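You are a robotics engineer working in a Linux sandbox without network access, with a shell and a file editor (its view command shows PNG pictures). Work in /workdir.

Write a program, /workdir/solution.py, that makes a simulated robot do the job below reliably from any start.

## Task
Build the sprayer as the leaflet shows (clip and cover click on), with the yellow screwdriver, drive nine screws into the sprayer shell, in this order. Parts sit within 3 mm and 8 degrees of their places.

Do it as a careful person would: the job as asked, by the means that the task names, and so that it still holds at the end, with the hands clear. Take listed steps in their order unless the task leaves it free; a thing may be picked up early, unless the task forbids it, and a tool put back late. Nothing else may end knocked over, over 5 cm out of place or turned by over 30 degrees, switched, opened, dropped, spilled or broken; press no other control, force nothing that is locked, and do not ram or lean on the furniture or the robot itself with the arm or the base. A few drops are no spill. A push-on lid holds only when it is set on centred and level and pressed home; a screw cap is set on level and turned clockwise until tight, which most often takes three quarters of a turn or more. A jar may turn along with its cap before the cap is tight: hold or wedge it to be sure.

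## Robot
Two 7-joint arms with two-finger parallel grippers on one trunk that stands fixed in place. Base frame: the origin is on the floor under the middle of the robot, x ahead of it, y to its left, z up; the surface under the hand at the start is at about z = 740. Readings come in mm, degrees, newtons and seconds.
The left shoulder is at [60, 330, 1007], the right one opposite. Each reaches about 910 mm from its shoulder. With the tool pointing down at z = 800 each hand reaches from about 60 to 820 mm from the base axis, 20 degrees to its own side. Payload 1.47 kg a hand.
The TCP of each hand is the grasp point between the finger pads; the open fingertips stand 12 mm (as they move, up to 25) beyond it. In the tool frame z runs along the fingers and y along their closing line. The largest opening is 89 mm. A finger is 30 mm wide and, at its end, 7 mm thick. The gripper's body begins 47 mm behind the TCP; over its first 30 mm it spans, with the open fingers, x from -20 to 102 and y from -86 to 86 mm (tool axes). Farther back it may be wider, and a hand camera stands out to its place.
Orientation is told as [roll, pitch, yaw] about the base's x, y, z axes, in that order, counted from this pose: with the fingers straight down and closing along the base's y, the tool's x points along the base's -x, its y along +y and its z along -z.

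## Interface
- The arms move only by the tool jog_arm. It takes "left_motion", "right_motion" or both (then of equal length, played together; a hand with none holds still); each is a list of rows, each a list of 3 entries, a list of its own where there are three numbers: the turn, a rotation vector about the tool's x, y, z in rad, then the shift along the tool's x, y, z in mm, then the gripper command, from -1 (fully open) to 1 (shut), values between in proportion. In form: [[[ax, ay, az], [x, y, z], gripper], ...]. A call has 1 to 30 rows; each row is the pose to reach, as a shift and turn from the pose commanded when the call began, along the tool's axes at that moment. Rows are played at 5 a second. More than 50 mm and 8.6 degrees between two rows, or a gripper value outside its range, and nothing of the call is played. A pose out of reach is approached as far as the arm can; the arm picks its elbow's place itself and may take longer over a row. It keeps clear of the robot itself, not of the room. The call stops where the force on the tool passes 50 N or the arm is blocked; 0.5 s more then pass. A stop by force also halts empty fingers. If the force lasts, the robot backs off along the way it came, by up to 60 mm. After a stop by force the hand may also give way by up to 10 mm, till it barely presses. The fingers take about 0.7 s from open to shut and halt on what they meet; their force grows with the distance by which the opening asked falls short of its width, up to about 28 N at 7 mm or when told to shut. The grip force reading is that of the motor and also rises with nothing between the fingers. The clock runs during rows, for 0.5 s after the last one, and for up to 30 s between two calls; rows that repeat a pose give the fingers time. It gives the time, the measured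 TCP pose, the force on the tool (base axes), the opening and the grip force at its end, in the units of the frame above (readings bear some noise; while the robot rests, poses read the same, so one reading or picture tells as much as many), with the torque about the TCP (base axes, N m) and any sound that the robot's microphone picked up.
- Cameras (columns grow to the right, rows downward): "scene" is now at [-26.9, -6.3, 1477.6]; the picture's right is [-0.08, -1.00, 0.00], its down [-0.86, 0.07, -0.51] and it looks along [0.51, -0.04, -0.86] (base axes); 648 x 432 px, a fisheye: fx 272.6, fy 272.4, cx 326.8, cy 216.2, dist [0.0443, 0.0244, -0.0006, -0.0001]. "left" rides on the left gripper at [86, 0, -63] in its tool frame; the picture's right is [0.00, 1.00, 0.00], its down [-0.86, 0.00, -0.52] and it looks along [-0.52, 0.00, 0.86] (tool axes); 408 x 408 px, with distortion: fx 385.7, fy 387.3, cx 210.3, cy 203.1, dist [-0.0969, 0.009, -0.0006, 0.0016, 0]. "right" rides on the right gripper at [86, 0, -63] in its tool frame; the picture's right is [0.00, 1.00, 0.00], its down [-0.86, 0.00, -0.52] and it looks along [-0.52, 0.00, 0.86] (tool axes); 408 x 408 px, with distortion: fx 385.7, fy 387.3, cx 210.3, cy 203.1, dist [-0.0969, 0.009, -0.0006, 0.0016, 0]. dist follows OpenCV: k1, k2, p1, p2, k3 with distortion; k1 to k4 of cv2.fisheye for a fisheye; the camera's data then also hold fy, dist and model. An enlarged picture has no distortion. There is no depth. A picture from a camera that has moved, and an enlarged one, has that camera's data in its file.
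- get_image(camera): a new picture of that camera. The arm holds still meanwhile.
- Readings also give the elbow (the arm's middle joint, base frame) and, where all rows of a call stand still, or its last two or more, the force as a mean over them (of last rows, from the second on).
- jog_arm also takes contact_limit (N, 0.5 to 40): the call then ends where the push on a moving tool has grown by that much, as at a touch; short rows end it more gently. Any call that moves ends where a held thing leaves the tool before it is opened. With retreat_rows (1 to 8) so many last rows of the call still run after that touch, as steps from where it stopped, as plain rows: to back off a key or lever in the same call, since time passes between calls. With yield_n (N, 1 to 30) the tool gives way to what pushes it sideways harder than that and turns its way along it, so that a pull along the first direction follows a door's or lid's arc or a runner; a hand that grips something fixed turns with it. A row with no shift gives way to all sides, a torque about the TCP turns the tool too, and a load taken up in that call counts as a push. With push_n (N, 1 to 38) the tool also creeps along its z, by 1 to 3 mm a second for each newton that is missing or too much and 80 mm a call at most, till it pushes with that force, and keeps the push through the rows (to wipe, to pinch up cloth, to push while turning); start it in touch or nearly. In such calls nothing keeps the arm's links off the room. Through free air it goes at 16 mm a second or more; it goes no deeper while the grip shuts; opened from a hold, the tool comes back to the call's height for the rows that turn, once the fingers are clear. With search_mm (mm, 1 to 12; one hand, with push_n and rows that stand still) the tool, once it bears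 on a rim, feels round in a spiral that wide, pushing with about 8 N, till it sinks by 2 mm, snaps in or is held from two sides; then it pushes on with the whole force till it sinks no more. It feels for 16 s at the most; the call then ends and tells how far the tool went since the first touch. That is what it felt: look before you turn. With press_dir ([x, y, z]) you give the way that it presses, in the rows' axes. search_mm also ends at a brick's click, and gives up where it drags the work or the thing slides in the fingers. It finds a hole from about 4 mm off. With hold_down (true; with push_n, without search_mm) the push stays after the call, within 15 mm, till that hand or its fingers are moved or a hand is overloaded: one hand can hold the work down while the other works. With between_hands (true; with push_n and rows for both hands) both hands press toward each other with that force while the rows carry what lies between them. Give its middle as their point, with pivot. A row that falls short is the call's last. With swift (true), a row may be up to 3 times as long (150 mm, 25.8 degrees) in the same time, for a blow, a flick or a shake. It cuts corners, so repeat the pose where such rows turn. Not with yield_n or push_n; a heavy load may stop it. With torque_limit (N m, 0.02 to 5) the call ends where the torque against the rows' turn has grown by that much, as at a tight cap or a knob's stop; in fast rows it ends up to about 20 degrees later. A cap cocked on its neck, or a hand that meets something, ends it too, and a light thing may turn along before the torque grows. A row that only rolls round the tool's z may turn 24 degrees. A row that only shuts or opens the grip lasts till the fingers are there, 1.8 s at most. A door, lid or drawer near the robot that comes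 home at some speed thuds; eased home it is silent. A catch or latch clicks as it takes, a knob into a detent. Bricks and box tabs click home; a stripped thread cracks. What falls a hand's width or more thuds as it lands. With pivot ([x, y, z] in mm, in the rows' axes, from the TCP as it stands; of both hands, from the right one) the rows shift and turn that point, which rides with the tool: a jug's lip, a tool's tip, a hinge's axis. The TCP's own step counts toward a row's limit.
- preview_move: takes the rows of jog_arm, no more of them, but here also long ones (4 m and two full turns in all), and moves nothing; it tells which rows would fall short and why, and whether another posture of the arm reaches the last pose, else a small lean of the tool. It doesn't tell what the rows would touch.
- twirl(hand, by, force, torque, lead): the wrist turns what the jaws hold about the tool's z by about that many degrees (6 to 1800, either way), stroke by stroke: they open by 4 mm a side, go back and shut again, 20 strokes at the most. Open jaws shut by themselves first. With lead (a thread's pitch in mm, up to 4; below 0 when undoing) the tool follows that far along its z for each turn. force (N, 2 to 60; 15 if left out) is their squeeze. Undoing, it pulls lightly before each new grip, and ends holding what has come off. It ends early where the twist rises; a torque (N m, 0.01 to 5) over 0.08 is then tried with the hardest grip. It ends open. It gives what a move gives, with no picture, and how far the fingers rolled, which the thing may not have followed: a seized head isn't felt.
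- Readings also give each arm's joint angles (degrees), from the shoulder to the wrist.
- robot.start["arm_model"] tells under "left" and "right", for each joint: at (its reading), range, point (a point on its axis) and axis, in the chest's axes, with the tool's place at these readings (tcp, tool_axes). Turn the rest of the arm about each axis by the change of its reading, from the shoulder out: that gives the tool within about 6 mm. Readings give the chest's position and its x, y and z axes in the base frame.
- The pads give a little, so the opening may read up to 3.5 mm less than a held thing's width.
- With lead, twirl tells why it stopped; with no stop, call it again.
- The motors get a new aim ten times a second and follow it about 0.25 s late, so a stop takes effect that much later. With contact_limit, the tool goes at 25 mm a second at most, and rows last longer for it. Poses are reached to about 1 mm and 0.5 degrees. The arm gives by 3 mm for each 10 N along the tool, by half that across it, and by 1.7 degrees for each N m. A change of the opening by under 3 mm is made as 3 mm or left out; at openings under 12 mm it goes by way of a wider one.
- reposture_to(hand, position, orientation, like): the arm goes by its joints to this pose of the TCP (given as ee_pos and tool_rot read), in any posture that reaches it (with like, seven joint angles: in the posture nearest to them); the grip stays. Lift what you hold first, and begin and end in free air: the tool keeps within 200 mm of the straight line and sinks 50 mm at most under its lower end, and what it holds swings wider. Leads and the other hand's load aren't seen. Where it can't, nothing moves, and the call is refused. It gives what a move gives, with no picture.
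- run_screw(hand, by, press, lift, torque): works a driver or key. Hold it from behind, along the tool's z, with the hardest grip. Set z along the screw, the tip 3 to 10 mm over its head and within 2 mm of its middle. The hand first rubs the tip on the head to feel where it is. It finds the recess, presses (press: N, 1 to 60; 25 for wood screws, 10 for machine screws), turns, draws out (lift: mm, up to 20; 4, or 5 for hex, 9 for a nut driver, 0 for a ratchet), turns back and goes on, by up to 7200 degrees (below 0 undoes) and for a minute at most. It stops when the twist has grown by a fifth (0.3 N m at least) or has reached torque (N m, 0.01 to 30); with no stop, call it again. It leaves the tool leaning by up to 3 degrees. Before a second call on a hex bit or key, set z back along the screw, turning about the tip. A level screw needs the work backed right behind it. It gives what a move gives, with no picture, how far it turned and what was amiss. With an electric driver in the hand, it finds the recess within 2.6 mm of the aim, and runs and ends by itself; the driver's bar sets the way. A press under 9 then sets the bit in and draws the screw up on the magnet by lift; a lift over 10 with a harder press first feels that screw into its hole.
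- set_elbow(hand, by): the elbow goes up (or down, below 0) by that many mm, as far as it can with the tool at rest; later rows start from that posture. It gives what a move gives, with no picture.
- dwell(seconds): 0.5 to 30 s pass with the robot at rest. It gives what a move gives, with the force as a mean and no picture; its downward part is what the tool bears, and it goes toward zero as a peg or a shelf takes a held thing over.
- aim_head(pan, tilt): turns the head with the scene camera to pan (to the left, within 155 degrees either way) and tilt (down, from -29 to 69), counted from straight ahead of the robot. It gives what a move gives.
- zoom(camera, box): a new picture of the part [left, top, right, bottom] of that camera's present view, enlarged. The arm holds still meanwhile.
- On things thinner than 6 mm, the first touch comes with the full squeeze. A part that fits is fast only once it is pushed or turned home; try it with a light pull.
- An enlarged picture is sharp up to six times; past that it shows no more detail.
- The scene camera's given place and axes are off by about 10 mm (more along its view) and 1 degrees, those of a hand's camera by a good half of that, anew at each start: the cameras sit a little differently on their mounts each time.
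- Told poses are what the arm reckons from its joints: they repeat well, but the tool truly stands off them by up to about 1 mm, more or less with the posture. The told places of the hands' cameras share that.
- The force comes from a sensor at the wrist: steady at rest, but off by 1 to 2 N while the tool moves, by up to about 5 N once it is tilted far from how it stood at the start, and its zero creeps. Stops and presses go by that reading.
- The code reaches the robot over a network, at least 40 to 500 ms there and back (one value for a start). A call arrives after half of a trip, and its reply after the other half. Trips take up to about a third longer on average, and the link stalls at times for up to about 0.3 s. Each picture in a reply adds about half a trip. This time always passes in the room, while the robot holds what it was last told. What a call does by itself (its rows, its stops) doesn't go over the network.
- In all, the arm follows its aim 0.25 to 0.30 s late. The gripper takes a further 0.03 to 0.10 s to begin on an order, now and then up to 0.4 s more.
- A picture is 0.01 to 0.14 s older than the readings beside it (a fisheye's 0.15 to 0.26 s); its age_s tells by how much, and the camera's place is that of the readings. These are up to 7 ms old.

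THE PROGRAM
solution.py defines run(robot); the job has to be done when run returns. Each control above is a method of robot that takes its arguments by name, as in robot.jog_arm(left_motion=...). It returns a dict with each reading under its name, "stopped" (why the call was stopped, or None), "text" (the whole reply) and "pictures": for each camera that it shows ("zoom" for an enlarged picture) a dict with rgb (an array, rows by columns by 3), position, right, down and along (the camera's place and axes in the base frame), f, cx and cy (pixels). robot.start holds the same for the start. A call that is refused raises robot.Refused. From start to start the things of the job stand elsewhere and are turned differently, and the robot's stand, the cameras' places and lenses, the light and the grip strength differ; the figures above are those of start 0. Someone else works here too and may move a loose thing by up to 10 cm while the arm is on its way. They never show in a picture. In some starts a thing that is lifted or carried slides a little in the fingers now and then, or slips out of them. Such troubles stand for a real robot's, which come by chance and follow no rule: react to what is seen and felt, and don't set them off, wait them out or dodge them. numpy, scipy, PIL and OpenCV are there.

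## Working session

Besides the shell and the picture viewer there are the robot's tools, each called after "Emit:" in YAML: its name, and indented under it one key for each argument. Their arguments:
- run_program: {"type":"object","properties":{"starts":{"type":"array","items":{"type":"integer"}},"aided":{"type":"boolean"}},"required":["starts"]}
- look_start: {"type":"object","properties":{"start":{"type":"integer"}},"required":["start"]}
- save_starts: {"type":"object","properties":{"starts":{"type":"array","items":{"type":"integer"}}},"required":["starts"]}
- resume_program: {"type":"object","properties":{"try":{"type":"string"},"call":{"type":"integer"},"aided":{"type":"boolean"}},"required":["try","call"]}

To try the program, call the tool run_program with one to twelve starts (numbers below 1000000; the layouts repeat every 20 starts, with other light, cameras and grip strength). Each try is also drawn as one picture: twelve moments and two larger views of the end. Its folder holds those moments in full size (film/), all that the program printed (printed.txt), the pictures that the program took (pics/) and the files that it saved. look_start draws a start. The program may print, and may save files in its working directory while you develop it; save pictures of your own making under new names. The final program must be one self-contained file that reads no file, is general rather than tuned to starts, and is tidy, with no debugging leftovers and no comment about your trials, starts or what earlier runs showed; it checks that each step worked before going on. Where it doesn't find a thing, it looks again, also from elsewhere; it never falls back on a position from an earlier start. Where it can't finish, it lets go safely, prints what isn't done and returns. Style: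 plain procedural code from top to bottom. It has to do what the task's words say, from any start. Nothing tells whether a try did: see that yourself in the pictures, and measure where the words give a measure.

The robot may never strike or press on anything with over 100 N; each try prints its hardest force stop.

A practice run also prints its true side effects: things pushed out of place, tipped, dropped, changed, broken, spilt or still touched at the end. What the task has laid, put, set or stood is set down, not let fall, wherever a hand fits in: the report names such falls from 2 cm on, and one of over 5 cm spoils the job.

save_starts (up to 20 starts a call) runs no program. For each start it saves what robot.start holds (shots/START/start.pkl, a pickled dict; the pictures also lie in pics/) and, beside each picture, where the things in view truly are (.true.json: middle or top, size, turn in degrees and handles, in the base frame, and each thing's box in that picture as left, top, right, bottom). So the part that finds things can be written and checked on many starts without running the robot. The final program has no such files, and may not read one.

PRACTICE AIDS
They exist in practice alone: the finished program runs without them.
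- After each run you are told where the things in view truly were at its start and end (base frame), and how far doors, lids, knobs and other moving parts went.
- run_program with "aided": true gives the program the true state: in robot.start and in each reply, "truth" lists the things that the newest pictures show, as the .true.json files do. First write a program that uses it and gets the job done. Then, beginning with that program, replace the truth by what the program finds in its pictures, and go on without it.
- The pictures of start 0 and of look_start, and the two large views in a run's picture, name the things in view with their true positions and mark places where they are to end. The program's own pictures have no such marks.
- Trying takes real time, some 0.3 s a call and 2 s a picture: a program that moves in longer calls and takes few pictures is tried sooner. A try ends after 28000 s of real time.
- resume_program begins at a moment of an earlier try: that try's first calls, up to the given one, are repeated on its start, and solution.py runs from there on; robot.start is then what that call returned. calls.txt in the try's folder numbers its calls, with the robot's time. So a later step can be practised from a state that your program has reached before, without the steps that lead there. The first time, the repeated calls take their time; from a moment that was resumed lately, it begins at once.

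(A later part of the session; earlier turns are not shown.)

```bash
cd /workdir && cat src/10_base.py src/12_solids.py src/15_models.py
```

```text
"""Builds the sprayer after its leaflet and drives the nine screws.

Poses are 4 x 4 matrices in the base frame, lengths are in mm and angles in degrees.
"""
import cv2
import numpy as np
from scipy.ndimage import maximum_filter1d
from scipy.optimize import least_squares
from scipy.spatial import ConvexHull, cKDTree
from scipy.spatial.transform import Rotation

HANDS = ("left", "right")
SIDE = {"left": 1, "right": -1}
X, Y, Z = np.eye(3)

state = {}


class Trouble(Exception):
    """A step did not work."""


# ---------------------------------------------------------------- poses

def shift(*xyz):
    pose = np.eye(4)
    pose[:3, 3] = np.ravel(xyz)
    return pose


def turn(axis, degrees=None):
    """A turn about an axis, or by a rotation vector in radians where no angle is given."""
    vector = np.asarray(axis, float)
    if degrees is not None:
        vector = vector / np.linalg.norm(vector) * np.radians(degrees)
    pose = np.eye(4)
    pose[:3, :3] = cv2.Rodrigues(vector)[0]
    return pose


def inverse(pose):
    out = np.eye(4)
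    out[:3, :3] = pose[:3, :3].T
    out[:3, 3] = -pose[:3, :3].T @ pose[:3, 3]
    return out


def apply(pose, points):
    return np.asarray(points, float) @ pose[:3, :3].T + pose[:3, 3]


def rotation_vector(pose):
    return Rotation.from_matrix(pose[:3, :3]).as_rotvec()


def nudge(step):
    """The pose of a small step: a rotation vector, then a shift."""
    return shift(step[3:6]) @ turn(step[:3])


def gap(a, b):
    """Distance and angle between two poses."""
    step = inverse(a) @ b
    return np.linalg.norm(step[:3, 3]), np.degrees(np.linalg.norm(rotation_vector(step)))


def blend(a, b, share):
    """The pose that lies a share of the way from a to b."""
    first = rotation_vector(a)
    return shift((1 - share) * a[:3, 3] + share * b[:3, 3]) @ turn(first) @ turn(share * rotation_vector(turn(-first) @ b))


def heading(vector):
    return np.degrees(np.arctan2(vector[1], vector[0]))


def swing(a, b):
    """The shortest turn that takes direction a to direction b."""
    axis = np.cross(a, b)
    sine = np.linalg.norm(axis)
    return turn(axis / max(sine, 1e-9) * np.arctan2(sine, np.dot(a, b)))


def raised(pose, by):
    return shift(0, 0, by) @ pose


def pointing_down(yaw, tilt=0.0):
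    """A tool orientation; a positive tilt turns the hand's camera towards the vertical."""
    return turn(Z, yaw) @ turn(Y, 180 + tilt)


# ---------------------------------------------------------------- arm kinematics

def forward(hand, joints):
    """Tool places, tool axes and Jacobians for rows of joint angles."""
    model = state["arm_model"][hand]
    axes = np.tile(np.eye(3), (len(joints), 1, 1))
    offset = np.zeros((len(joints), 3))
    lines, points = [], []
    for j in range(7):
        axis = np.array(model["axis"][j]) / np.linalg.norm(model["axis"][j])
        point = np.array(model["point"][j])
        lines.append(axes @ axis)
        points.append(axes @ point + offset)
        cross = np.cross(np.eye(3), axis)
        angle = np.radians(joints[:, j] - model["at"][j])[:, None, None]
        axes = axes @ (np.eye(3) + np.sin(angle) * cross + (1 - np.cos(angle)) * (cross @ cross))
        offset = points[-1] - axes @ point
    tcp = axes @ np.array(model["tcp"]) + offset
    lines, points = np.stack(lines, 2), np.stack(points, 2)
    jacobian = np.concatenate([np.cross(lines, tcp[:, :, None] - points, axis=1), 200 * lines], 1)
    return tcp + state["chest"], axes @ np.array(model["tool_axes"]).T, jacobian


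def converge(hand, poses, joints, rounds):
    """Moves rows of joint angles towards the poses. The last joint is left to turn without end."""
    low, high = np.array(state["arm_model"][hand]["range"]).T + [[6], [-6]]
    low[3], low[6], high[6] = 38, -np.inf, np.inf
    for _ in range(rounds):
        tcp, axes, jacobian = forward(hand, joints)
        twist = Rotation.from_matrix(poses[:, :3, :3] @ axes.transpose(0, 2, 1)).as_rotvec()
        error = np.hstack([poses[:, :3, 3] - tcp, 200 * twist])
        damped = jacobian @ jacobian.transpose(0, 2, 1) + 50 * np.eye(6)
        step = np.degrees(jacobian.transpose(0, 2, 1) @ np.linalg.solve(damped, error[:, :, None]))[:, :, 0]
        step /= np.maximum(1, np.abs(step).max(1, keepdims=True) / 25)
        joints = np.clip(joints + step, low, high)
    return joints, np.linalg.norm(error, axis=1)


def postures(hand, poses):
    """Elbow-up joint angles for each pose, and how easy it is (below 0: out of reach)."""
    poses = np.array(poses).reshape(-1, 4, 4)
    wrist = poses[:, :3, 3] - 250 * poses[:, :3, 2] - state["arm_model"][hand]["point"][0]
    joints = np.tile([0.0, 25, 0, 95, 0, 60, 0], (len(poses), 1))
    joints[:, 0] = state["arm_model"][hand]["axis"][0][2] * heading(wrist.T)
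    _, axes, jacobian = forward(hand, joints)
    across = np.cross(axes[:, :, 1], poses[:, :3, 1])
    joints[:, 6] = np.degrees(np.arctan2((across * jacobian[:, 3:, 6]).sum(1) / 200,
                                         (axes[:, :, 1] * poses[:, :3, 1]).sum(1)))
    joints, error = converge(hand, poses, joints, 14)
    joints[:, 6] = (joints[:, 6] + 180) % 360 - 180
    ease = np.min([(joints[:, 3] - 40) / 25, (165 - joints[:, 3]) / 20, (168 - np.abs(joints[:, 6])) / 20,
                   (joints[:, 5] - 15) / 20, (165 - joints[:, 5]) / 20, (110 - np.abs(joints[:, 4])) / 40,
                   np.ones(len(poses))], axis=0)
    return joints, np.where(error < 1, ease, -9)


# ---------------------------------------------------------------- moving the hands

def call(control, **arguments):
    reply = getattr(state["robot"], control)(**arguments)
    COUNT[0] += 1
    if "t" in reply:
        state["reply"] = reply
        state["heard"] += str(reply.get("heard", ""))
        if reply["stopped"] and "as much as was asked" not in reply["stopped"] or "heard" in reply: say("      >", str(reply["stopped"])[:150], "HEARD", reply.get("heard"))
        extra = {k for k in reply if not k.startswith("stopped") and "mean force" not in k and "joints allow" not in k and k != "heard"} - KEYS
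        if extra and KEYS: say("   NEW KEYS", [(k, reply[k]) for k in extra])
        KEYS.update(extra)
    return reply


def reading(hand, name):
    return np.array(state["reply"][f"{hand}_{name}"], float)


def tool(hand):
    """The measured pose of a hand."""
    roll, pitch, yaw = reading(hand, "tool_rot")
    return shift(reading(hand, "ee_pos") + state[hand]["offset"]) @ turn(Z, yaw) @ turn(Y, pitch) @ turn(X, roll) @ turn(Y, 180)


def rows_of(hand, poses):
    steps = [inverse(state[hand]["aim"]) @ pose for pose in poses]
    return {f"{hand}_motion": [[rotation_vector(step).tolist(), step[:3, 3].tolist(), state[hand]["grip"]] for step in steps]}


def play(hand, poses, **options):
    """Plays the poses as rows and keeps track of the commanded pose. Returns why it stopped, or None."""
    arm = state[hand]
    for first in range(0, len(poses), 20):
        way = [arm["aim"], *poses[first:first + 20]]
        stop = call("jog_arm", **rows_of(hand, way[1:]), **options)["stopped"]
        distance, angle = gap(way[-1], tool(hand))
        if "push_n" in options:
            arm["aim"] = tool(hand)
        elif stop:
            arm["aim"] = blend(nearest_on_way(way, tool(hand)), tool(hand), 0)
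        elif options or max(gap(way[0], way[-1])) < 0.01:
            arm["aim"] = blend(way[-1], tool(hand), 0)
        elif distance > 6 or angle > 3:
            say("short", distance, angle, first, len(poses))
            arm["aim"], stop = tool(hand), "fell short"
        else:
            arm["aim"] = blend(way[-1], tool(hand), np.interp(distance, [1, 2.5], [0.25, 0.9]))
        if stop:
            return stop
    return None


def nearest_on_way(way, pose):
    fine = [p for a, b in zip(way, way[1:]) for p in between(a, b, 0.25, 0.25)]
    return min(fine, key=lambda p: np.linalg.norm(p[:3, 3] - pose[:3, 3]) + np.abs(p - pose)[:3, :3].sum() * 20)


def between(a, b, step=45.0, angle=8.0, extra_twist=0.0):
    """Poses on the straight way from a to b, ending with b."""
    lean = swing(a[:3, 2], b[:3, 2])
    twist = heading((inverse(lean @ a) @ b)[:3, 0]) + extra_twist
    lean, way = rotation_vector(lean), b[:3, 3] - a[:3, 3]
    degrees = np.hypot(np.degrees(np.linalg.norm(lean)), twist)
    count = int(np.ceil(max(np.linalg.norm(way) / step, degrees / angle, 1)))
    poses = []
    for part in np.arange(1, count + 1) / count:
        pose = turn(lean * part) @ a @ turn(Z, twist * part)
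        pose[:3, 3] = a[:3, 3] + way * part
        poses.append(pose)
    return poses


def through(poses, step=45.0):
    return [pose for a, b in zip(poses, poses[1:]) for pose in between(a, b, step)]


def move(hand, goal, step=45.0, **options):
    return play(hand, between(state[hand]["aim"], goal, step), **options)


def home_in(hand, goal):
    """A short move that is repeated while the arm stands well off its goal."""
    for _ in range(3):
        if move(hand, goal):
            raise Trouble(f"the {hand} hand was stopped on its way")
        say("    home", goal[:3, 3] - tool(hand)[:3, 3], gap(goal, tool(hand))[1])
        if gap(goal, tool(hand))[0] < 1.3:
            return


def set_opening(hand, width):
    """Opens or shuts the fingers and returns the opening that they reach."""
    grip = float(np.clip(1 - width / 44.4, -1, 1))
    if grip != state[hand]["grip"]:
        state[hand]["grip"] = grip
        play(hand, [state[hand]["aim"]])
    return float(reading(hand, "gripper_width"))


def follow(hand, poses):
    """The joint angles that the arm would end with after the poses, or None where it would get stuck."""
    joints = reading(hand, "joint angles")[None]
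    for pose in poses:
        joints, error = converge(hand, pose[None], joints, 3)
        if error[0] > 8 or abs(joints[0, 6]) > 178:
            return None
    return joints[0]


def way_to(hand, goal):
    """Rows that take the hand to the goal, no higher than what stands between requires; None where the arm could not follow."""
    start, wanted = state[hand]["aim"], postures(hand, goal)[0][0]
    for extra in (0, 360, -360):
        line = [start] + between(start, goal, 8 if state[hand]["load"] else 11, 1.95, extra)
        lifts = maximum_filter1d(np.maximum(0, 10 - room_for(hand, line)), 15)
        knots = [raised(line[k], lifts[k]) for k in [*range(0, len(line) - 1, 4), -1]]
        way = through([start] * int(lifts[0] > 0) + knots + [goal] * int(lifts[-1] > 0))
        end = follow(hand, way)
        if end is not None and abs(end[6] - wanted[6]) < 120:
            return way
    return None


def clear_way_to(hand, goal):
    """Such rows, if the robot's own preview finds that they keep clear of the other arm too."""
    way = way_to(hand, goal)
    if way is not None and "fall short" not in call("preview_move", **rows_of(hand, way[::-(len(way) // 30 + 1)][::-1]))["text"]:
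        return way
    return None


def reposture(hand, pose):
    """Takes the arm by its joints to a pose in free air, with the elbow up. Returns whether it went."""
    say("reposture", hand, reading(hand, "joint angles"), postures(hand, pose)[0][0], pose[:3, 3])
    angles = Rotation.from_matrix((pose @ turn(Y, 180))[:3, :3]).as_euler("xyz", degrees=True)
    try:
        call("reposture_to", hand=hand, position=(pose[:3, 3] - state[hand]["offset"]).tolist(), orientation=angles.tolist(),
             like=postures(hand, pose)[0][0].tolist())
    except state["robot"].Refused:
        say("  refused")
        return False
    say("   ->", reading(hand, "joint angles"), gap(pose, tool(hand)))
    state[hand]["aim"] = pose if max(gap(pose, tool(hand))) < 3 else tool(hand)
    return True


def rise(hand, room):
    """Goes straight up until the hand has so much room below it."""
    for by in range(0, 200, 20):
        if room_for(hand, [raised(state[hand]["aim"], by)])[0] > room:
            break
    if by:
        move(hand, raised(state[hand]["aim"], by))


def travel(hand, goal):
    """Takes the hand to the goal, directly or else by way of a fresh posture."""
    if max(gap(state[hand]["aim"], goal)) < 1.5:
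        return
    twisted = int(abs(reading(hand, "joint angles")[2]) > 45 and not state[hand]["load"])
    for detour in ("none", "on the spot", (450, 260, 940), (500, 330, 960), (330, 380, 1020))[twisted:]:
        if detour == "on the spot":
            rise(hand, 70)
            reposture(hand, state[hand]["aim"])
        elif detour != "none":
            say("via", detour, bool(state[hand]["load"]))
            back, turned = (shift(np.multiply(detour, [1, SIDE[hand], 1]) - pose[:3, 3]) @ pose for pose in (state[hand]["aim"], goal))
            rise(hand, 70)
            move(hand, back)
            reposture(hand, turned)
        way = way_to(hand, goal)
        stop = "fell short" if way is None else play(hand, way)
        if stop is None:
            return
        if stop != "fell short":
            raise Trouble(f"the {hand} hand was stopped on its way: {stop}")
    raise Trouble(f"the {hand} arm cannot get there")


def parking(hand):
    return shift(300, 500 * SIDE[hand], 1050) @ pointing_down(90 * SIDE[hand])


def park(hand):
    travel(hand, parking(hand))


def other(hand):
    return HANDS[hand == "left"]


# ---------------------------------------------------------------- cameras

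def told_pose(picture):
    left, _, right = np.linalg.svd(np.array([picture["right"], picture["down"], picture["along"]]).T)
    pose = shift(picture["position"])
    pose[:3, :3] = left @ right
    return pose


def camera_pose(camera):
    if camera == "scene":
        return state["scene"]["told"] @ state["scene"]["error"]
    return tool(camera) @ state[camera]["mount"] @ state[camera]["error"]


def pixel_in_frame(camera, point):
    """Where a point lies in a camera's plain picture, and the pixels per mm there."""
    lens = state[camera]["lens"]
    local = apply(inverse(camera_pose(camera)), point)
    radius = np.hypot(*local[:2]) / max(local[2], 1e-6)
    if lens["model"] == "fisheye":
        angle = np.arctan(radius)
        bent = angle * (1 + lens["dist"][0] * angle ** 2 + lens["dist"][1] * angle ** 4)
    else:
        bent = radius * (1 + lens["dist"][0] * min(radius, 1) ** 2)
    pixel = [lens["cx"], lens["cy"]] + lens["f"] * bent * local[:2] / max(np.hypot(*local[:2]), 1e-6)
    return pixel, lens["f"] / np.linalg.norm(local)


def look(camera, point, field):
    """An enlarged picture about a point, some field mm wide."""
    pixel, scale = pixel_in_frame(camera, point)
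    size = np.array(state[camera]["lens"]["rgb"].shape[1::-1])
    half = min(scale * field, size[1]) / 2
    middle = np.clip(pixel, half, size - half)
    picture = call("zoom", camera=camera, box=[*(middle - half).tolist(), *(middle + half).tolist()])["pictures"]["zoom"]
    told = shift(state[camera]["offset"]) @ told_pose(picture)
    rgb = np.clip(np.asarray(picture["rgb"]) * state[camera]["gains"], 0, 255).astype(np.uint8)
< truncated lines 379-381 >
...reading(h, "gripper_width"))) for h in HANDS}}


def project(view, points):
    local = apply(inverse(view["pose"]), points)
    return view["middle"] + view["f"] * local[..., :2] / local[..., 2:]


def in_sight(view, points):
    pixels = project(view, points)
    return (apply(inverse(view["pose"]), points)[..., 2] > 50) & ((pixels > 0) & (pixels < view["rgb"].shape[1::-1])).all(-1)


def on_level(view, pixels, height):
    """The points at a given height that are seen at the pixels."""
    flat = (np.asarray(pixels, float) - view["middle"]) / view["f"]
    rays = np.concatenate([flat, np.ones_like(flat[..., :1])], -1) @ view["pose"][:3, :3].T
    eye = view["pose"][:3, 3]
    return eye + rays * (height - eye[2]) / rays[..., 2:]


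def scale_at(view, point):
    return view["f"] / apply(inverse(view["pose"]), point)[2]


def viewpoint(hand, point, distance, yaw, tilt):
    """The tool pose that puts the point in the middle of the hand's picture."""
    return shift(point) @ pointing_down(yaw, tilt) @ shift(
        -apply(state[hand]["mount"], [0, 0, distance]))


def begin(robot):
    start = robot.start
    state.clear()
    state.update(robot=robot, reply=start, arm_model=start["arm_model"], chest=np.array(start["chest position"]),
                 things={}, done=[], grasps={}, lost={}, heard="", cradled=set(CRADLES),
                 tall=np.full((450, 800), TABLE, np.float32))
    for camera in ("scene",) + HANDS:
        state[camera] = {"lens": start["pictures"][camera], "error": np.eye(4), "offset": np.zeros(3), "gains": np.ones(3)}
    for hand in HANDS:
        state[hand].update(mount=inverse(tool(hand)) @ told_pose(start["pictures"][hand]), aim=tool(hand), grip=-1.0, load=None)
        park(hand)
    call("aim_head", pan=0, tilt=55)
    state["scene"]["told"] = told_pose(call("get_image", camera="scene")["pictures"]["scene"])


# ---------------------------------------------------------------- convex solids

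def solid(colour, corners):
    """A convex piece: its corners, its planes, and points along its edges with the two faces that meet there."""
    corners = np.array(corners, float)
    hull = ConvexHull(corners)
    rim = []
    for face, (ends, neighbours) in enumerate(zip(hull.simplices, hull.neighbors)):
        for k, neighbour in enumerate(neighbours):
            first, second = hull.equations[[face, neighbour], :3]
            if face < neighbour and first @ second < 0.9999:
                a, b = corners[np.delete(ends, k)]
                length = np.linalg.norm(b - a)
                count = int(round(length / 1.5))
                rim += [[a + (b - a) * (j + 0.5) / count, (b - a) / length, first, second] for j in range(count)]
    return {"colour": colour, "corners": corners[hull.vertices], "rim": np.array(rim).reshape(-1, 4, 3),
            "planes": np.unique(hull.equations.round(4), axis=0)}


def block(colour, xs, ys, zs, bevel=0.0):
    signs = np.array([[a, b, c] for a in (-1, 1) for b in (-1, 1) for c in (-1, 1)])
    low, high = np.sort([xs, ys, zs]).T
    return solid(colour, np.vstack([(low + high) / 2 + signs * ((high - low) / 2 - bevel * (1 - axis)) for axis in np.eye(3)]))


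def lathe(colour, profile, pose=np.eye(4)):
    """A round piece about the x axis, from pairs of place and radius."""
    angles = np.linspace(0, 2 * np.pi, 32 if max(r for _, r in profile) > 5 else 12, endpoint=False)
    return solid(colour, apply(pose, [[x, r * np.cos(a), r * np.sin(a)] for x, r in profile for a in angles]))


def arch(colour, xs, middle, half_width, floor, height):
    """A vault along x with full shoulders."""
    angles = np.linspace(0.01, np.pi - 0.01, 21)
    across, up = np.sign(np.cos(angles)) * np.abs(np.cos(angles)) ** 0.6, np.sin(angles) ** 0.6
    return solid(colour, [[x, middle + half_width * a, floor + height * b] for x in xs for a, b in [(1, 0), (-1, 0), *zip(across, up)]])


def ribs(rows, pose, floor, colour="light"):
    """Blocks on a floor, from rows of x from, x to, y from, y to, top."""
    return [solid(colour, apply(pose, [[x, y, z] for x in row[:2] for y in row[2:4] for z in (floor, row[4])])) for row in rows]


def posts(x, inner, outer, top):
    """Rows for the four posts of a cradle."""
    return [(a * x - 1.5, a * x + 1.5, b * inner, b * outer, top) for a in (-1, 1) for b in (-1, 1)]


def corners_of(pieces):
    return np.vstack([piece["corners"] for piece in pieces])


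def cast(bodies, eye, rays):
    """Where rays from the eye first meet one of the (pieces, pose) bodies: multiple of the ray, colour, normal.

    Only the first body keeps its colours.
    """
    depth, colour, normal = np.full(len(rays), np.inf), np.full(len(rays), "", "U8"), np.zeros((len(rays), 3))
    for index, (pieces, pose) in enumerate(bodies):
        origin, local = apply(inverse(pose), eye), rays @ pose[:3, :3]
        for piece in pieces:
            planes = piece["planes"]
            facing = local @ planes[:, :3].T + 1e-12
            reach = -(planes[:, :3] @ origin + planes[:, 3]) / facing
            entry = np.where(facing < 0, reach, -np.inf)
            near = entry.max(1)
            hit = (near < np.where(facing > 0, reach, np.inf).min(1)) & (near < depth) & (near > 0)
            depth[hit], colour[hit] = near[hit], "other" if index else piece["colour"]
            normal[hit] = planes[entry[hit].argmax(1), :3] @ pose[:3, :3].T
    return depth, colour, normal


# ---------------------------------------------------------------- the sprayer
# Each part's axes are those of the shell once it is in: x towards the tip, y away from the grip, z up.

TABLE = 740.0
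SHELL_MIDDLE = 31.65
NOSE = 91.0
BOSSES = np.array([[-100, 81.5, 17.4], [-100, 38.5, 17.4], [-12, 79.5, 20.4], [98, 80.5, 17.6], [98, 39.5, 17.6],
                   [-83, 20, 16.2], [-9, 20, 16.2], [-83, -81, 16.2], [-13, -81, 16.2]])
BOSS_GROUPS = [[0, 1, 5], [2, 6], [3, 4], [7, 8]]

ACROSS = turn(Z, 90)
SHAPES = {
    "motor": [lathe("black", [(-15.5, 11.4), (-14.9, 12), (-8.9, 12)]), lathe("steel", [(-8.9, 12), (14.1, 12), (15, 11.1)]),
              lathe("brass", [(16, 2.8), (17, 2.8)]), lathe("brass", [(17, 1), (20.2, 1)])],
    "head": [block("black", (-14, 7), (-13, 13), (-13, 13), 1.5), block("light", (7, 14), (-13, 13), (-13, 13), 1.4),
             solid("light", [[x, y, z] for x, y in ((-3.4, 6.4), (-3.4, -6.4), (4, 0)) for z in (12, 13.1)]),
             block("light", (-10.2, -3.4), (-2.2, 2.2), (12, 13.1))],
    "clip": [block("orange", (-6, 6), (-16, 16), (6, 8.5), 0.6)]
            + [solid("orange", [[x, side * y, z] for x in (-6, 6) for y, z in ((12.6, 6), (15.8, 6), (15.8, -8.4), (13.6, -8.4), (12.6, -7))])
               for side in (-1, 1)],
    "filter": [lathe("yellow", [(-15, 9.3), (-14.3, 9.9), (14.3, 9.9), (15, 9.3)]), lathe("light", [(-18, 2), (18, 2)])],
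    "green": [block("green", (-17, 17), (-0.8, 0.8), (-15, 15)), block("light", (4, 10), (-5, -0.8), (-11, -4), 0.3),
              block("black", (-8, 2), (-2.5, -0.8), (-9, -1))]
             + [block("brass", (x - 1.5, x + 1.5), (-0.9, -0.7), (8, 13)) for x in np.linspace(-12.5, 12.5, 6)],
    "jet": [lathe("brass", [(-11, 6.2), (-10.2, 7), (10.2, 7), (11, 6.2)]), lathe("brass", [(11, 3.1), (30.3, 3.1), (33, 1.8)])],
    "lamp": [block("blue", (-0.8, 0.8), (-16, 16), (1.5, 13))]
            + [block("blue", (-0.8, 0.8), (4.4 * side, 16 * side), (-13, 1.5)) for side in (-1, 1)]
            + [block("light", (0.8, 1.8), (y * side - 2, y * side + 2), (z - 2, z + 2))
               for y, z in ((4, 8), (9.5, 2), (8.5, -6)) for side in (-1, 1)],
    "black": [block("black", (-8, 8), (-2.25, 2.25), (-14, 13.7), 0.6), block("light", (-2.8, 2.8), (-2.5, 2.5), (-2.2, 14))],
    "red": [block("red", (-8, 8), (-2.25, 2.25), (-14, 13.7), 0.6), block("light", (-2.8, 2.8), (-2.5, 2.5), (-2.2, 14))],
    "cell": [lathe("purple", [(-32.3, 8), (-31.3, 9), (22.7, 9)], ACROSS), lathe("light", [(22.7, 9), (31.3, 9), (32.3, 8)], ACROSS)],
    "switch": [block("teal", (-10, 10), (-3.2, 3.2), (-10.5, 8.8), 0.4), block("light", (-3, 3), (-1.6, 1.6), (8.8, 10.6), 0.3)],
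    "driver": [lathe("yellow", [(-91, 14), (-88, 17), (-77, 17)]), lathe("black", [(-77, 17), (-9, 17)]),
               lathe("yellow", [(-9, 17), (41, 17), (55, 8)]), lathe("light", [(55, 5.5), (60, 4.5), (65, 2)]),
               lathe("light", [(65, 1.9), (91, 1.9)])],
    "holder": [lathe("black", [(-35, 34), (-29, 34)], turn(Y, -90)), lathe("black", [(-29, 22), (35, 22)], turn(Y, -90))],
    "cover": [arch("light", (-111, -94), 60, 30, -13.5, 24), arch("light", (-94, 2), 60, 32.5, -13.5, 27),
              arch("light", (2, 111), 60, 30, -13.5, 24), block("light", (-92, -56), (-80, 32), (-13.5, 6.5)),
              block("light", (-17, -2), (-80, 32), (-13.5, 6.5)), block("light", (-56, -17), (12, 32), (-13.5, 6.5)),
              solid("light", [[-47 + side * x, y, z] for side in (-1, 1) for z in (-13.5, 6.5)
                              for x, y in ((45, -72), (45, -80), (43.5, -86), (39, -90.5), (33, -92))])],
}
WELLS = np.column_stack([BOSSES[:, :2], [7.5, 7.5, 10.5, 7.5, 7.5, 6.5, 6.5, 6.5, 6.5]])

# The cover has next to no play towards the shell's nose piece, so it is set on a little to the rear.
COVER_LEAD_IN = (-0.6, 0, 0)
WELL_DEPTH = 8.0
WELL_ORDER = [6, 8, 7, 5, 1, 0, 2, 3, 4]
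PRESS_POINTS = {"clip": [(0, 0, 8.5)] * 3, "cover": [(-20, 60, 13.5), (-40, 24, 6.5), (20, 60, 10.5)]}

# Where each part sits in the shell, in the order of the leaflet, and where it waits on the parts board.
SEATS = {"motor": (-76.5, 60, 7), "head": (-41.1, 60, 7), "clip": (-76.5, 60, 12.5), "filter": (38.9, 60, 7),
         "green": (-2.2, 60, 5.7), "jet": (72.9, 60, 7), "lamp": (90.4, 60, 9.5), "black": (-75.2, -65.8, 5.4),
         "red": (-75.2, 5.9, 5.4), "cell": (-75.2, -30, 8.8), "switch": (-37.2, 21.4, 8.8), "cover": (0, 0, 19.5)}
UNLATCHED = [name for name in SEATS if name not in ("motor", "clip", "cover")]
CRADLES = {"motor": (-68, 78, 14), "filter": (-68, 11, 12), "green": (68, 78, 17), "jet": (-8, 11, 9), "lamp": (72, 11, 15),
           "red": (-22, -37, 16), "black": (-22, -87, 16), "cell": (-78, -63.5, 11)}

SHAPES["board"] = [block("light", (-110, 110), (-112.5, 112.5), (-6, 0))] + [
    piece for pose, rows in (
        (shift(-68, 78, 0), posts(12.8, 12.2, 14.5, 12)), (shift(0, 78, 0), posts(11.2, 13.2, 15.6, 11)),
        (shift(68, 78, 0), posts(14.2, 1, 3, 11)), (shift(-68, 11, 0), posts(12.3, 10.2, 12.7, 11)),
        (shift(-8, 11, 0), posts(8.3, 7.2, 9.7, 8.5)), (shift(72, 11, 0) @ ACROSS, posts(13.3, 1, 3, 11)),
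        (shift(-22, -37, 0), posts(5, 2.6, 4.5, 11)), (shift(-22, -87, 0), posts(5, 2.6, 4.5, 11)),
        (shift(-78, -63.5, 0) @ ACROSS, posts(29.8, 9.2, 11.8, 10.5)), (shift(28, -60, 0), posts(7, 3.3, 5.3, 11)))
    for piece in ribs(rows, pose, 0)]
SHAPES["shell"] = ribs([
    (-111, 111, 34, 86, -4), (-111, 111, 84, 92.5, 6), (-111, 111, 27, 36, 6), (-111, -106, 29, 91, 6), (106, 111, 29, 91, 6),
    (111, 118, 36, 84, 16), (45, 75, 17, 34, 20), (-93, -2, -91, 30, -4), (-93, -89.5, -91, 30, 6), (-5.5, -2, -91, 30, 6),
    (-93, -2, -91, -87.5, 6), (-60.5, -56.5, -72, 14, 6), (-18, -14, -72, 14, 6), (-58, -16, 12, 16.5, 6), (-58, -16, -74, -70, 6),
    (-43.5, -37, 84, 87, 11), (46.5, 53, 84, 87, 11), (21.5, 28, 33, 36, 11), (-90, -87, -76.5, -70, 11),
    (-49, -42, -88, -85, 11), (-8.5, -5, -32, -25, 11),
    (-94.3, -92, 54, 66, 4), (-61, -55, 54, 66, 4), (-27, -15, 54, 66, 5), (10.5, 24, 54, 66, 5), (54, 62, 54, 66, 4),
    (84, 86.2, 54, 66, 3), (-85, -68, 73, 77, 5), (-85, -68, 43, 47, 5), (87.5, 93.4, 71.9, 78.2, 9), (87.5, 93.4, 41.8, 48.1, 9),
    (-85.5, -65, 1.5, 10.2, 5), (-85.5, -65, -70.2, -61.5, 5), (-49.5, -25, 16, 27, 6)], np.eye(4), -20) + [
    piece for pose, rows in (
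        (shift(-76.5, 60, 0), posts(12.8, 12.2, 14.8, 6) + posts(7, 12.9, 17, 9)), (shift(-41.1, 60, 0), posts(11.2, 13.2, 15.8, 3)),
        (shift(38.9, 60, 0), posts(12.3, 10.2, 12.8, 6)), (shift(72.9, 60, 0), posts(8.3, 7.2, 9.8, 7)),
        (shift(-75.2, -30, 0) @ ACROSS, posts(29.8, 9.2, 12, 9)))
    for piece in ribs(rows, pose, -20)] + [
    lathe("light", [(-20, 2.7), (z + 0.5, 2.7)], shift(x, y, 0) @ turn(Y, -90)) for x, y, z in BOSSES]
STOPS = ribs([(*row, 5.2) for row in (
    (-121, -111.3, 45.2, 74.8), (113.2, 122.8, 45.5, 75), (-69.7, -40.2, 93.1, 102.9), (60.4, 90.1, 92.3, 101.9),
    (82.4, 105, 18.6, 28.9), (-103, -93.5, -64.7, -40.2), (-1.6, 8.5, -64.7, -40.2), (-59.5, -30.1, -102, -92.3))], np.eye(4), -25.5, "black")
SHAPES["nest"] = ribs([(-127.4, 127.8, -107.4, 110, -25.5)], np.eye(4), -SHELL_MIDDLE) + STOPS + ribs(
    [(-84.7, -75.2, 48.3, 71.7, -20.2), (85.3, 94.8, 48.4, 71.9, -20.2), (-84.6, -9.8, -87.7, -76.2, -14.5)], np.eye(4), -25.5, "black")
# The two halves of the housing are recognised by their screw holes.
MARKS = {"shell": BOSSES, "cover": WELLS}

# Along which of its axes the fingers may close on a thing, and how wide it is there.
GRIPS = {"motor": [(X, 30.5), (Y, 24)], "head": [(Y, 26), (X, 28), (Z, 26)], "clip": [(X, 12), (Y, 31.6)],
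         "filter": [(X, 30), (Y, 19.8)], "green": [(Y, 1.6), (X, 34), (Z, 30)], "jet": [(Y, 14)],
         "lamp": [(X, 1.6), (Y, 32), (Z, 26)], "black": [(Y, 4.5), (X, 16), (Z, 28)], "red": [(Y, 4.5), (X, 16), (Z, 28)],
         "cell": [(X, 18)], "switch": [(Y, 6.4), (X, 20)], "driver": [(Y, 34)], "cover": [(X, 15)], "shell": [(X, 15)]}
# A circuit board that has fallen flat is pinched by its edges, with the fingertips on the bench; there it counts as this thick.
SLABS = {"green": [block("green", (-17, 17), (-3, 3), (-15, 15))], "lamp": [block("blue", (-3, 3), (-16, 16), (-13, 13))]}
# The big things are taken by a piece near their centre of weight: the grip's front bar, and the driver's waist.
HANDLES = {"cover": ([block("light", (-7.5, 7.5), (-16, 16), (-10, 10))], (-9.5, -20, -3.5)),
           "shell": ([block("light", (-7.5, 7.5), (-16, 16), (-9, 10))], (-9.5, -20, -4)), "driver": ([], (-20, 0, 0))}
FIXTURES = ("shell", "nest", "holder", "driver", "cover")
ROLL_AXES = {"motor": X, "filter": X, "jet": X, "cell": Y, "driver": X}
REVERSIBLE = ("clip", "switch", "filter", "black", "red")

# The ways in which a thing can lie: as in the shell, on an end, on a side, or upside down.
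UPRIGHT, OVER = np.eye(4), turn(X, 180)
ON_REAR, ON_FRONT, ON_LEFT, ON_RIGHT = turn(Y, -90), turn(Y, 90), turn(X, -90), turn(X, 90)
LIES = {
    "motor": [UPRIGHT, ON_REAR, ON_FRONT], "filter": [UPRIGHT, ON_REAR], "jet": [UPRIGHT, ON_REAR], "cell": [UPRIGHT],
    "head": [UPRIGHT, ON_LEFT, ON_RIGHT, OVER, ON_REAR, ON_FRONT], "clip": [UPRIGHT, ON_REAR, OVER, ON_LEFT],
    "green": [UPRIGHT, ON_LEFT, turn(X, 102), turn(Y, -10) @ ON_RIGHT], "lamp": [UPRIGHT, ON_REAR, ON_FRONT],
    "black": [UPRIGHT, ON_LEFT, ON_REAR, OVER], "red": [UPRIGHT, ON_LEFT, ON_REAR, OVER],
    "switch": [UPRIGHT, ON_LEFT, ON_REAR], "driver": [UPRIGHT], "cover": [UPRIGHT], "shell": [], "holder": [UPRIGHT],
}
```

```bash
cd /workdir && sed -n 372,384p src/10_base.py; cat src/20_holes.py src/30_calibrate.py src/40_fit.py
```

```text
    pixel, scale = pixel_in_frame(camera, point)
    size = np.array(state[camera]["lens"]["rgb"].shape[1::-1])
    half = min(scale * field, size[1]) / 2
    middle = np.clip(pixel, half, size - half)
    picture = call("zoom", camera=camera, box=[*(middle - half).tolist(), *(middle + half).tolist()])["pictures"]["zoom"]
    told = shift(state[camera]["offset"]) @ told_pose(picture)
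    rgb = np.clip(np.asarray(picture["rgb"]) * state[camera]["gains"], 0, 255).astype(np.uint8)
    return {"camera": camera, "rgb": rgb, "told": told, "pose": told @ state[camera]["error"],
            "f": picture["f"], "middle": np.array([picture["cx"], picture["cy"]]),
            "hands": {h: (tool(h), float(reading(h, "gripper_width"))) for h in HANDS}}


def project(view, points):


def grey(view):
    return cv2.cvtColor(view["rgb"], cv2.COLOR_RGB2GRAY).astype(np.float32)


def find_holes(view, height, radius, rim, least=0.8):
    """Pixels of dark round holes in a light rim that lie level at about the given height."""
    centre = on_level(view, np.array(view["rgb"].shape[1::-1]) / 2, height)
    to_pixels = (project(view, centre + np.eye(3)[:2]) - project(view, centre)).T
    reach = int(rim * scale_at(view, centre)) + 2
    rows, columns = np.mgrid[-reach:reach + 1, -reach:reach + 1]
    out = np.linalg.norm(np.stack([columns, rows], -1) @ np.linalg.inv(to_pixels).T, axis=-1)
    pattern = np.clip((out - radius) * scale_at(view, centre) + 0.5, 0, 1).astype(np.float32)
    image = grey(view)
    match = cv2.matchTemplate(image, pattern, cv2.TM_CCOEFF_NORMED, mask=(out < rim).astype(np.float32))
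    match[~(np.abs(match) < 1.01)] = 0
    pixels = []
    while match.max() > least:
        row, column = np.unravel_index(match.argmax(), match.shape)
        cv2.circle(match, (int(column), int(row)), reach, 0, -1)
        patch = image[row:row + 2 * reach + 1, column:column + 2 * reach + 1]
        light, dark = np.median(patch[(out > (radius + rim) / 2) & (out < rim)]), patch[out < 0.7 * radius].mean()
        if dark < 0.75 * light:
            weight = np.clip((0.8 * light + 0.2 * dark - patch) / (0.4 * (light - dark)), 0, 1) * (out < 0.85 * rim)
            pixels.append(reach + np.array([column, row]) + [np.average(a, weights=weight) for a in (columns, rows)])
    return np.array(pixels).reshape(-1, 2)


def match_pattern(points, pattern, tolerance):
    """Lays most of a flat pattern on the points. Returns how many it meets, its level pose and where its points fall."""
    seen, wanted = points[:, 0] + 1j * points[:, 1], pattern[:, 0] + 1j * pattern[:, 1]
    tree, best = cKDTree(points[:, :2]), (0, 1, 0)
    for a, b in zip(*np.triu_indices(len(wanted), 1)):
        factor = (seen[None] - seen[:, None]) / (wanted[b] - wanted[a])
        first, second = np.nonzero(np.abs(np.abs(factor) - 1) < 0.09)
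        if abs(wanted[b] - wanted[a]) < 80 or not len(first):
            continue
        factor = factor[first, second]
        laid = seen[first, None] + factor[:, None] * (wanted - wanted[a])
        score = np.clip(1 - (tree.query(np.stack([laid.real, laid.imag], -1))[0] / tolerance) ** 4, 0, 1).sum(1)
        k = score.argmax()
        if score[k] > best[0]:
            best = (score[k], factor[k], seen[first[k]] - factor[k] * wanted[a])
    score, factor, origin = best
    laid = origin + factor * wanted
    return score, shift(origin.real, origin.imag, 0) @ turn(Z, np.degrees(np.angle(factor))), np.column_stack([laid.real, laid.imag])


def holes_in(views, height, radius, rim, least):
    """The holes of several views, as (view, pixel) pairs and as points at the given height."""
    found = [(view, pixel) for view in views for pixel in find_holes(view, height, radius, rim, least)]
    return found, np.array([on_level(view, pixel, height) for view, pixel in found]).reshape(-1, 3)


def sight_bosses(views, pose, least=0.8):
    """Matches the holes in views of one camera place to the bosses of a shell near the pose."""
    height = apply(pose, BOSSES)[:, 2].mean()
    found, points = holes_in(views, height, 1.0, 2.2, least)
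    near = np.linalg.norm(points - pose[:3, 3], axis=1) < 180
    flat = on_level(views[0], project(views[0], apply(pose, BOSSES)), height)
    score, turned, laid = match_pattern(points[near], flat - pose[:3, 3], 4.0)
    if score < 4.5 or gap(turned, np.eye(4))[1] > 8:
        return []
    distance, index = cKDTree(laid).query(points[:, :2])
    return [(view, pixel, boss) for (view, pixel), off, boss in zip(found, distance, index) if off < 5]


def adjust(camera, sightings, pose, freedom, doubt=1.0):
    """Fits the shell's pose, within its freedom, and the error of a camera's mount, as far as it is in doubt, to sightings."""
    spread = np.hstack([freedom, doubt * np.array([0.012] * 3 + [7, 7, 12]), ([0.0012] * 3 + [0.4] * 3) * len(sightings)])
    rays = [np.array([(pixel - view["middle"]) / view["f"] for view, pixel, _ in group]) for group in sightings]

    def misses(values):
        steps = [nudge(step) for step in (values * spread).reshape(-1, 6)]
        out = [values]
        for group, ray, jitter in zip(sightings, rays, steps[2:]):
            eye = group[0][0]["pose"] @ steps[1] @ jitter
            local = apply(inverse(eye) @ pose @ steps[0], BOSSES[[boss for *_, boss in group]])
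            miss = (local[:, :2] - ray * local[:, 2:]).ravel() / (0.25 if camera == "scene" else 0.06)
            out.append(miss / (1 + (miss / 4) ** 2) ** 0.25)
        return np.concatenate(out)

    steps = (least_squares(misses, np.zeros(len(spread)), method="lm").x * spread).reshape(-1, 6)
    state[camera]["error"] = state[camera]["error"] @ nudge(steps[1])
    return pose @ nudge(steps[0])


def spread_viewpoints(hand, point, distance, count):
    """Reachable viewpoints of a point that differ from each other as much as possible."""
    poses = np.array([viewpoint(hand, point, distance, yaw, tilt) for yaw in range(0, 360, 15) for tilt in (-12, 10, 31)])
    joints, ease = postures(hand, poses)
    good = (ease > 0.3) & ((poses @ state[hand]["mount"])[:, 0, 3] < point[0] + 110)
    poses, roll = poses[good], joints[good, 6]
    chosen = [np.abs(roll).argmax()]
    while len(chosen) < min(count, len(poses)):
        apart = np.linalg.norm((poses[:, None] - poses[chosen])[..., :3, :3] * [1, 1, 2], axis=(2, 3))
        chosen.append(apart.min(1).argmax())
    return poses[sorted(chosen, key=lambda k: roll[k])]


def look_at_bosses(hand, pose):
    return [look(hand, apply(pose, BOSSES[group].mean(0)), 125) for group in BOSS_GROUPS]


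def survey():
    """Enlarged pictures of the whole bench from the head."""
    for hand in HANDS:
        park(hand)
    return [look("scene", np.array([x, y, TABLE]), 380) for x in (440, 750) for y in (-560, -280, 0, 280, 560)]


def places_by_marks(name, views, tolerance):
    """Where the pattern of the shell's or the cover's screw holes shows in pictures from one place."""
    level = TABLE + (SHELL_MIDDLE if name == "shell" else 13.5)
    height = level + MARKS[name][:, 2].mean()
    points = [on_level(view, pixel, height) for view in views
              for pixel in find_marks(name, view, on_level(view, np.array(view["rgb"].shape[1::-1]) / 2, height))]
    score, pose, _ = match_pattern(np.reshape(points, (-1, 3)), MARKS[name], tolerance)
    say("found", name, score)
    return [raised(pose, level)] if score > (5.2 if name == "shell" else 4.2) else []


def find_shell():
    for tolerance in (2.5, 3.5, 5):
        for pose in places_by_marks("shell", survey(), tolerance):
            return pose
    raise Trouble("the shell was not found")


def levelled(pose):
    """The nearest pose that is level at the height of a shell in its nest."""
    return shift(pose[0, 3], pose[1, 3], TABLE + SHELL_MIDDLE) @ turn(Z, heading(pose[:3, 0]))


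def balance(camera, views):
    """Sets a camera's gains so that the grey shell in the views comes out neutral."""
    pixels = np.vstack([view["rgb"].reshape(-1, 3) for view in views]).astype(float)
    high = pixels.max(1)
    pixels = pixels[(high > 100) & (high < 237) & (pixels.min(1) > 0.75 * high)]
    state[camera]["gains"] = state[camera]["gains"] / np.median(pixels / pixels.mean(1, keepdims=True), axis=0)


def calibrate():
    """Finds the shell and, by its bosses, how the cameras sit on their mounts and by how much the arms differ."""
    pose = find_shell()
    views = [look("scene", pose[:3, 3], 290)]
    from_head = sight_bosses(views, pose, 0.65)
    balance("scene", views)
    found = []
    for hand in HANDS:
        sightings = []
        for place in spread_viewpoints(hand, pose[:3, 3], 330, 6):
            travel(hand, place)
            sightings += filter(None, [sight_bosses(look_at_bosses(hand, pose), pose)])
        park(hand)
        if len(sightings) < 3:
            raise Trouble(f"the {hand} camera did not make out the shell")
        balance(hand, [group[0][0] for group in sightings])
        pose = adjust(hand, sightings, pose, [0.1, 0.1, 1, 99, 99, 99])
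        found.append(pose)
    pose = blend(*found, 0.5)
    if gap(pose, levelled(pose))[0] < 3 and gap(pose, levelled(pose))[1] < 1:
        pose = levelled(pose)
    for hand, own in zip(HANDS, found):
        state[hand]["offset"] = pose[:3, 3] - own[:3, 3]
        state[hand]["aim"] = shift(state[hand]["offset"]) @ state[hand]["aim"]
    if from_head:
        adjust("scene", [from_head], pose, [0.001] * 3 + [0.5] * 3)
    state["things"]["shell"] = pose


# ---------------------------------------------------------------- fitting a model to pictures

# Hue, its spread, and the least saturation.
HUES = {"red": (0, 11, 0.4), "orange": (24, 8, 0.45), "brass": (41, 9, 0.4), "yellow": (46, 9, 0.45), "green": (137, 18, 0.2),
        "teal": (175, 7, 0.48), "table": (190, 16, 0.18), "blue": (227, 14, 0.26), "purple": (260, 16, 0.35)}
# The brightness at which a grey begins to count, and from which it counts in full.
GREYS = {"light": (0.27, 0.4), "steel": (0.18, 0.26)}


def ramp(values, zero, one):
    return np.clip((values - zero) / (one - zero), 0, 1)


def likeness(rgb, colour):
    """How much each pixel looks like a colour, from 0 to 1."""
    hue, saturation, value = cv2.split(cv2.cvtColor(rgb / np.float32(255), cv2.COLOR_RGB2HSV))
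    if colour in GREYS:
        return ramp(value, *GREYS[colour]) * ramp(saturation, 0.3, 0.18)
    if colour == "black":
        return np.maximum(ramp(value, 0.2, 0.13) * ramp(saturation, 0.7, 0.5), ramp(value, 0.42, 0.3) * ramp(saturation, 0.25, 0.15))
    middle, width, least = HUES[colour]
    vivid = ramp(saturation, 0.75 * least, 1.15 * least)
    return ramp(np.abs((hue - middle + 180) % 360 - 180), 1.5 * width, 0.8 * width) * vivid * ramp(value, 0.04, 0.1)


def tip_reach(opening):
    """How far the fingertips stand beyond the TCP."""
    return np.interp(opening, [0, 10, 22, 36, 53, 71, 89], [24.4, 25.1, 25.5, 24.6, 22.6, 18.4, 12.5])


FINGER = [block("black", (-15.6, 15.6), (-0.3, 7.5), (-40, 0.6)), block("black", (-15, 15), (0, 16), (-70, -10.5))]
PALM = [block("light", (-22, 34), (-54, 54), (-185, -44))]


def gripper_at(pose, opening):
    """A gripper as bodies for casting rays."""
    return [(PALM, pose)] + [(FINGER, pose @ turn(Z, half) @ shift(0, opening / 2, tip_reach(opening))) for half in (0, 180)]


def fingers_in(view):
    """The grippers as they stood for a view, if they were near enough to matter."""
    return [body for pose, opening in view["hands"].values() if view["camera"] != "scene" for body in gripper_at(pose, opening)]


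def outline(pieces, pose, view, others):
    """Points on a model's edges that a view shows, the way across each edge, and the colours on its two sides."""
    eye = view["pose"][:3, 3]
    point, along, first, second = (np.vstack([piece["rim"] for piece in pieces]) @ pose[:3, :3].T).transpose(1, 0, 2)
    ray = point + pose[:3, 3] - eye
    front = np.array([(ray * first).sum(1) < 0, (ray * second).sum(1) < 0])
    across = np.cross(ray / np.linalg.norm(ray, axis=1, keepdims=True), along)
    length = np.linalg.norm(across, axis=1)
    keep = ((front[0] != front[1]) | front[0] & ((first * second).sum(1) < 0.45)) & (length > 0.3)
    pixel = project(view, eye + ray)
    keep &= ((pixel > 4) & (pixel < np.array(view["rgb"].shape[1::-1]) - 5)).all(1)
    ray, across, out = ray[keep], across[keep] / length[keep, None], (first + second)[keep]
    rays = np.vstack([ray + 0.03 * out, ray - 0.35 * across, ray + 0.35 * across])
    depth, colour, normal = (np.array(np.split(a, 3)) for a in cast([(pieces, pose)] + others, eye, rays))
    step = (colour[1] != colour[2]) | ((normal[1] * normal[2]).sum(1) < 0.5)
    keep = ((depth[0] - 1) * np.linalg.norm(ray, axis=1) > -0.3) & step
    return eye + ray[keep], across[keep], colour[1:, keep]


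def edge_offsets(view, points, across, colours, reach):
    """How far across, in mm, the picture's best edge lies from each point, and how well it suits."""
    scale = scale_at(view, points.mean(0))
    pace = max(1 / scale, reach / 12)
    count = int(np.ceil(reach / pace)) + 3
    offsets = np.arange(-count, count + 1) * pace
    pixels = project(view, points[:, None] + offsets[:, None] * across[:, None]).astype(np.float32)
    smooth = cv2.GaussianBlur(view["rgb"].astype(np.float32), (0, 0), max(0.8, 0.6 * pace * scale))
    profile = cv2.remap(smooth, pixels[..., 0], pixels[..., 1], cv2.INTER_LINEAR, borderMode=cv2.BORDER_REPLICATE)
    slope = np.linalg.norm(profile[:, 3:-1] - profile[:, 1:-3], axis=2)
    change = np.zeros_like(slope)
    for colour in set(colours.ravel()) - {"", "other"}:
        like = likeness(profile, colour)
        change += (like[:, :-4] - like[:, 4:]) * ((colours[0] == colour) * 1 - (colours[1] == colour))[:, None]
    suit = slope / (slope + 18) * np.clip(0.45 + 0.8 * change, 0.1, 1)
    peak = (slope[:, 1:-1] >= slope[:, :-2]) & (slope[:, 1:-1] >= slope[:, 2:])
    best = (suit[:, 1:-1] * peak * np.exp(-(offsets[3:-3] / reach) ** 2)).argmax(1) + 1
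    rows = np.arange(len(best))
    before, top, after = (slope[rows, best + k] for k in (-1, 0, 1))
    fine = np.clip(0.5 * (after - before) / np.maximum(2 * top - before - after, 1e-3), -0.5, 0.5)
    return offsets[best + 2] + fine * pace, suit[rows, best] * peak[rows, best - 1]


WIDE = np.array([4, 3, 2, 1.4, 1, 0.7, 0.7])


def refine(pieces, pose, views, freedom, others=(), reaches=WIDE[1:], axes=np.eye(4)):
    """Draws a model's edges onto those of the views. The freedom gives degrees and mm along the given axes.

    Returns the pose and the share of the edges that the pictures bear out.
    """
    spread = np.concatenate([np.radians(freedom[:3]), freedom[3:]])
    frame = axes[:3, :3]
    start, values, share = pose, np.zeros(6), 0.0
    for reach in reaches:
        rows, found = [], []
        for view in views:
            points, across, colours = outline(pieces, pose, view, list(others) + fingers_in(view))
            if len(points) > 3:
                rows.append(np.hstack([np.cross(points - pose[:3, 3], across) @ frame, across @ frame]) * spread)
                found.append(edge_offsets(view, points, across, colours, reach))
        if not rows:
            return pose, 0.0
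        rows, (offset, suit) = np.vstack(rows), np.hstack(found)
        step = np.zeros(6)
        for _ in range(4):
            weight = 4 * suit / (1 + ((offset - rows @ step) / (0.3 * reach)) ** 2)
            step = np.linalg.solve(rows.T * weight @ rows + np.eye(6), rows.T * weight @ offset - values)
        values += step
        pose = shift(start[:3, 3] + frame @ (values * spread)[3:]) @ turn(frame @ (values * spread)[:3]) @ shift(-start[:3, 3]) @ start
        share = np.mean((np.abs(offset - rows @ step) < 0.6 * reach) * ramp(suit, 0.08, 0.2))
    return pose, share


def boss_offset(view, pose):
    """By how much the shell's bosses show off their places in a view; zero where too few of them are made out."""
    line = np.arange(-2.4, 2.5, 0.4)
    disc = np.array([(x, y, 0) for x in line for y in line if np.hypot(x, y) < 2.4])
    pattern = ramp(np.linalg.norm(disc, axis=1), 0.5, 1.5)
    pattern = (pattern - pattern.mean()) / np.linalg.norm(pattern - pattern.mean())
    line = np.arange(-4, 4.1, 0.25)
    offsets = np.stack(np.meshgrid(line, line, line[8:-8:4]), -1).reshape(-1, 3) @ view["pose"][:3, :3].T
    votes, bosses = -0.01 * (offsets ** 2).sum(1), apply(pose, BOSSES)
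    for boss in bosses[in_sight(view, bosses)]:
        pixels = project(view, boss + offsets[:, None] + disc).astype(np.float32)
        seen = cv2.remap(grey(view), pixels[..., 0], pixels[..., 1], cv2.INTER_CUBIC)
        seen -= seen.mean(1, keepdims=True)
        votes += np.maximum(seen @ pattern / (np.linalg.norm(seen, axis=1) + 10), 0) ** 2
    say("   anchor", view["camera"], votes.max(), offsets[votes.argmax()])
    return offsets[votes.argmax()] * (votes.max() > 1.25)


def find_wells(view, point):
    """Pixels of the dark spots in a view that are of a well's size at the distance of the point."""
    scale = scale_at(view, point)
    image = cv2.GaussianBlur(grey(view), (0, 0), 0.7)
    ground = cv2.morphologyEx(image, cv2.MORPH_CLOSE, cv2.getStructuringElement(cv2.MORPH_ELLIPSE, (2 * int(5 * scale) + 1,) * 2))
    _, _, boxes, middles = cv2.connectedComponentsWithStats(((image < 0.68 * ground) & (ground > 60)).astype(np.uint8))
    area = boxes[:, 4] / scale ** 2
    return middles[(area > 12) & (area < 60) & (boxes[:, 2:4].max(1) < 11 * scale) & (boxes[:, 4] > 0.45 * boxes[:, 2] * boxes[:, 3])]


def find_marks(name, view, point):
    """Pixels in a view that may be screw holes of the shell or the cover, near a point."""
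    return find_wells(view, point) if name == "cover" else find_holes(view, point[2], 1.0, 2.2, 0.65)


def fit_marks(name, pose, views, freedom):
    """Fits the shell or the cover, from a few mm off, to its screw holes. Returns the merit, 2 at best, and the pose."""
    spread, marks = np.concatenate([np.radians(freedom[:3]), freedom[3:]]), MARKS[name]
    outward = np.column_stack([np.zeros(9), (name == "cover") * (marks[:, 1] > 30) * (marks[:, 1] - 60) / 28, np.ones(9)])
    spots = []
    for view in views:
        towards = apply(inverse(pose), view["pose"][:3, 3]) - marks
        facing = (outward * towards).sum(1) > 0.4 * np.linalg.norm(outward, axis=1) * np.linalg.norm(towards, axis=1)
        shown = marks[facing & in_sight(view, apply(pose, marks))]
        pixels = find_marks(name, view, apply(pose, shown.mean(0))) if len(shown) else []
        spots += [(view, mark, pixels) for mark in shown if len(pixels)]

    def misses(values):
        out = []
        for view, mark, pixels in spots:
            point = apply(pose @ nudge(values * spread), mark)
            offsets = (pixels - project(view, point)) / scale_at(view, point)
            out.append(offsets[np.linalg.norm(offsets, axis=1).argmin()])
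        return np.array(out).reshape(-1, 2)

    values = np.zeros(6)
    for scale in (freedom[4], 1.5, 0.5):
        values = least_squares(lambda v: np.append(misses(v), 0.2 * v), values, loss="cauchy", f_scale=scale).x
    met = {(*mark, *view["pose"][:3, 3].round(-1)) for (view, mark, _), miss in zip(spots, misses(values)) if np.linalg.norm(miss) < 0.9}
    eyes = {tuple(view["pose"][:3, 3].round(-1)) for view in views}
    return min(len(met) / (2.5 * len(eyes)), 2), pose @ nudge(values * spread)
```

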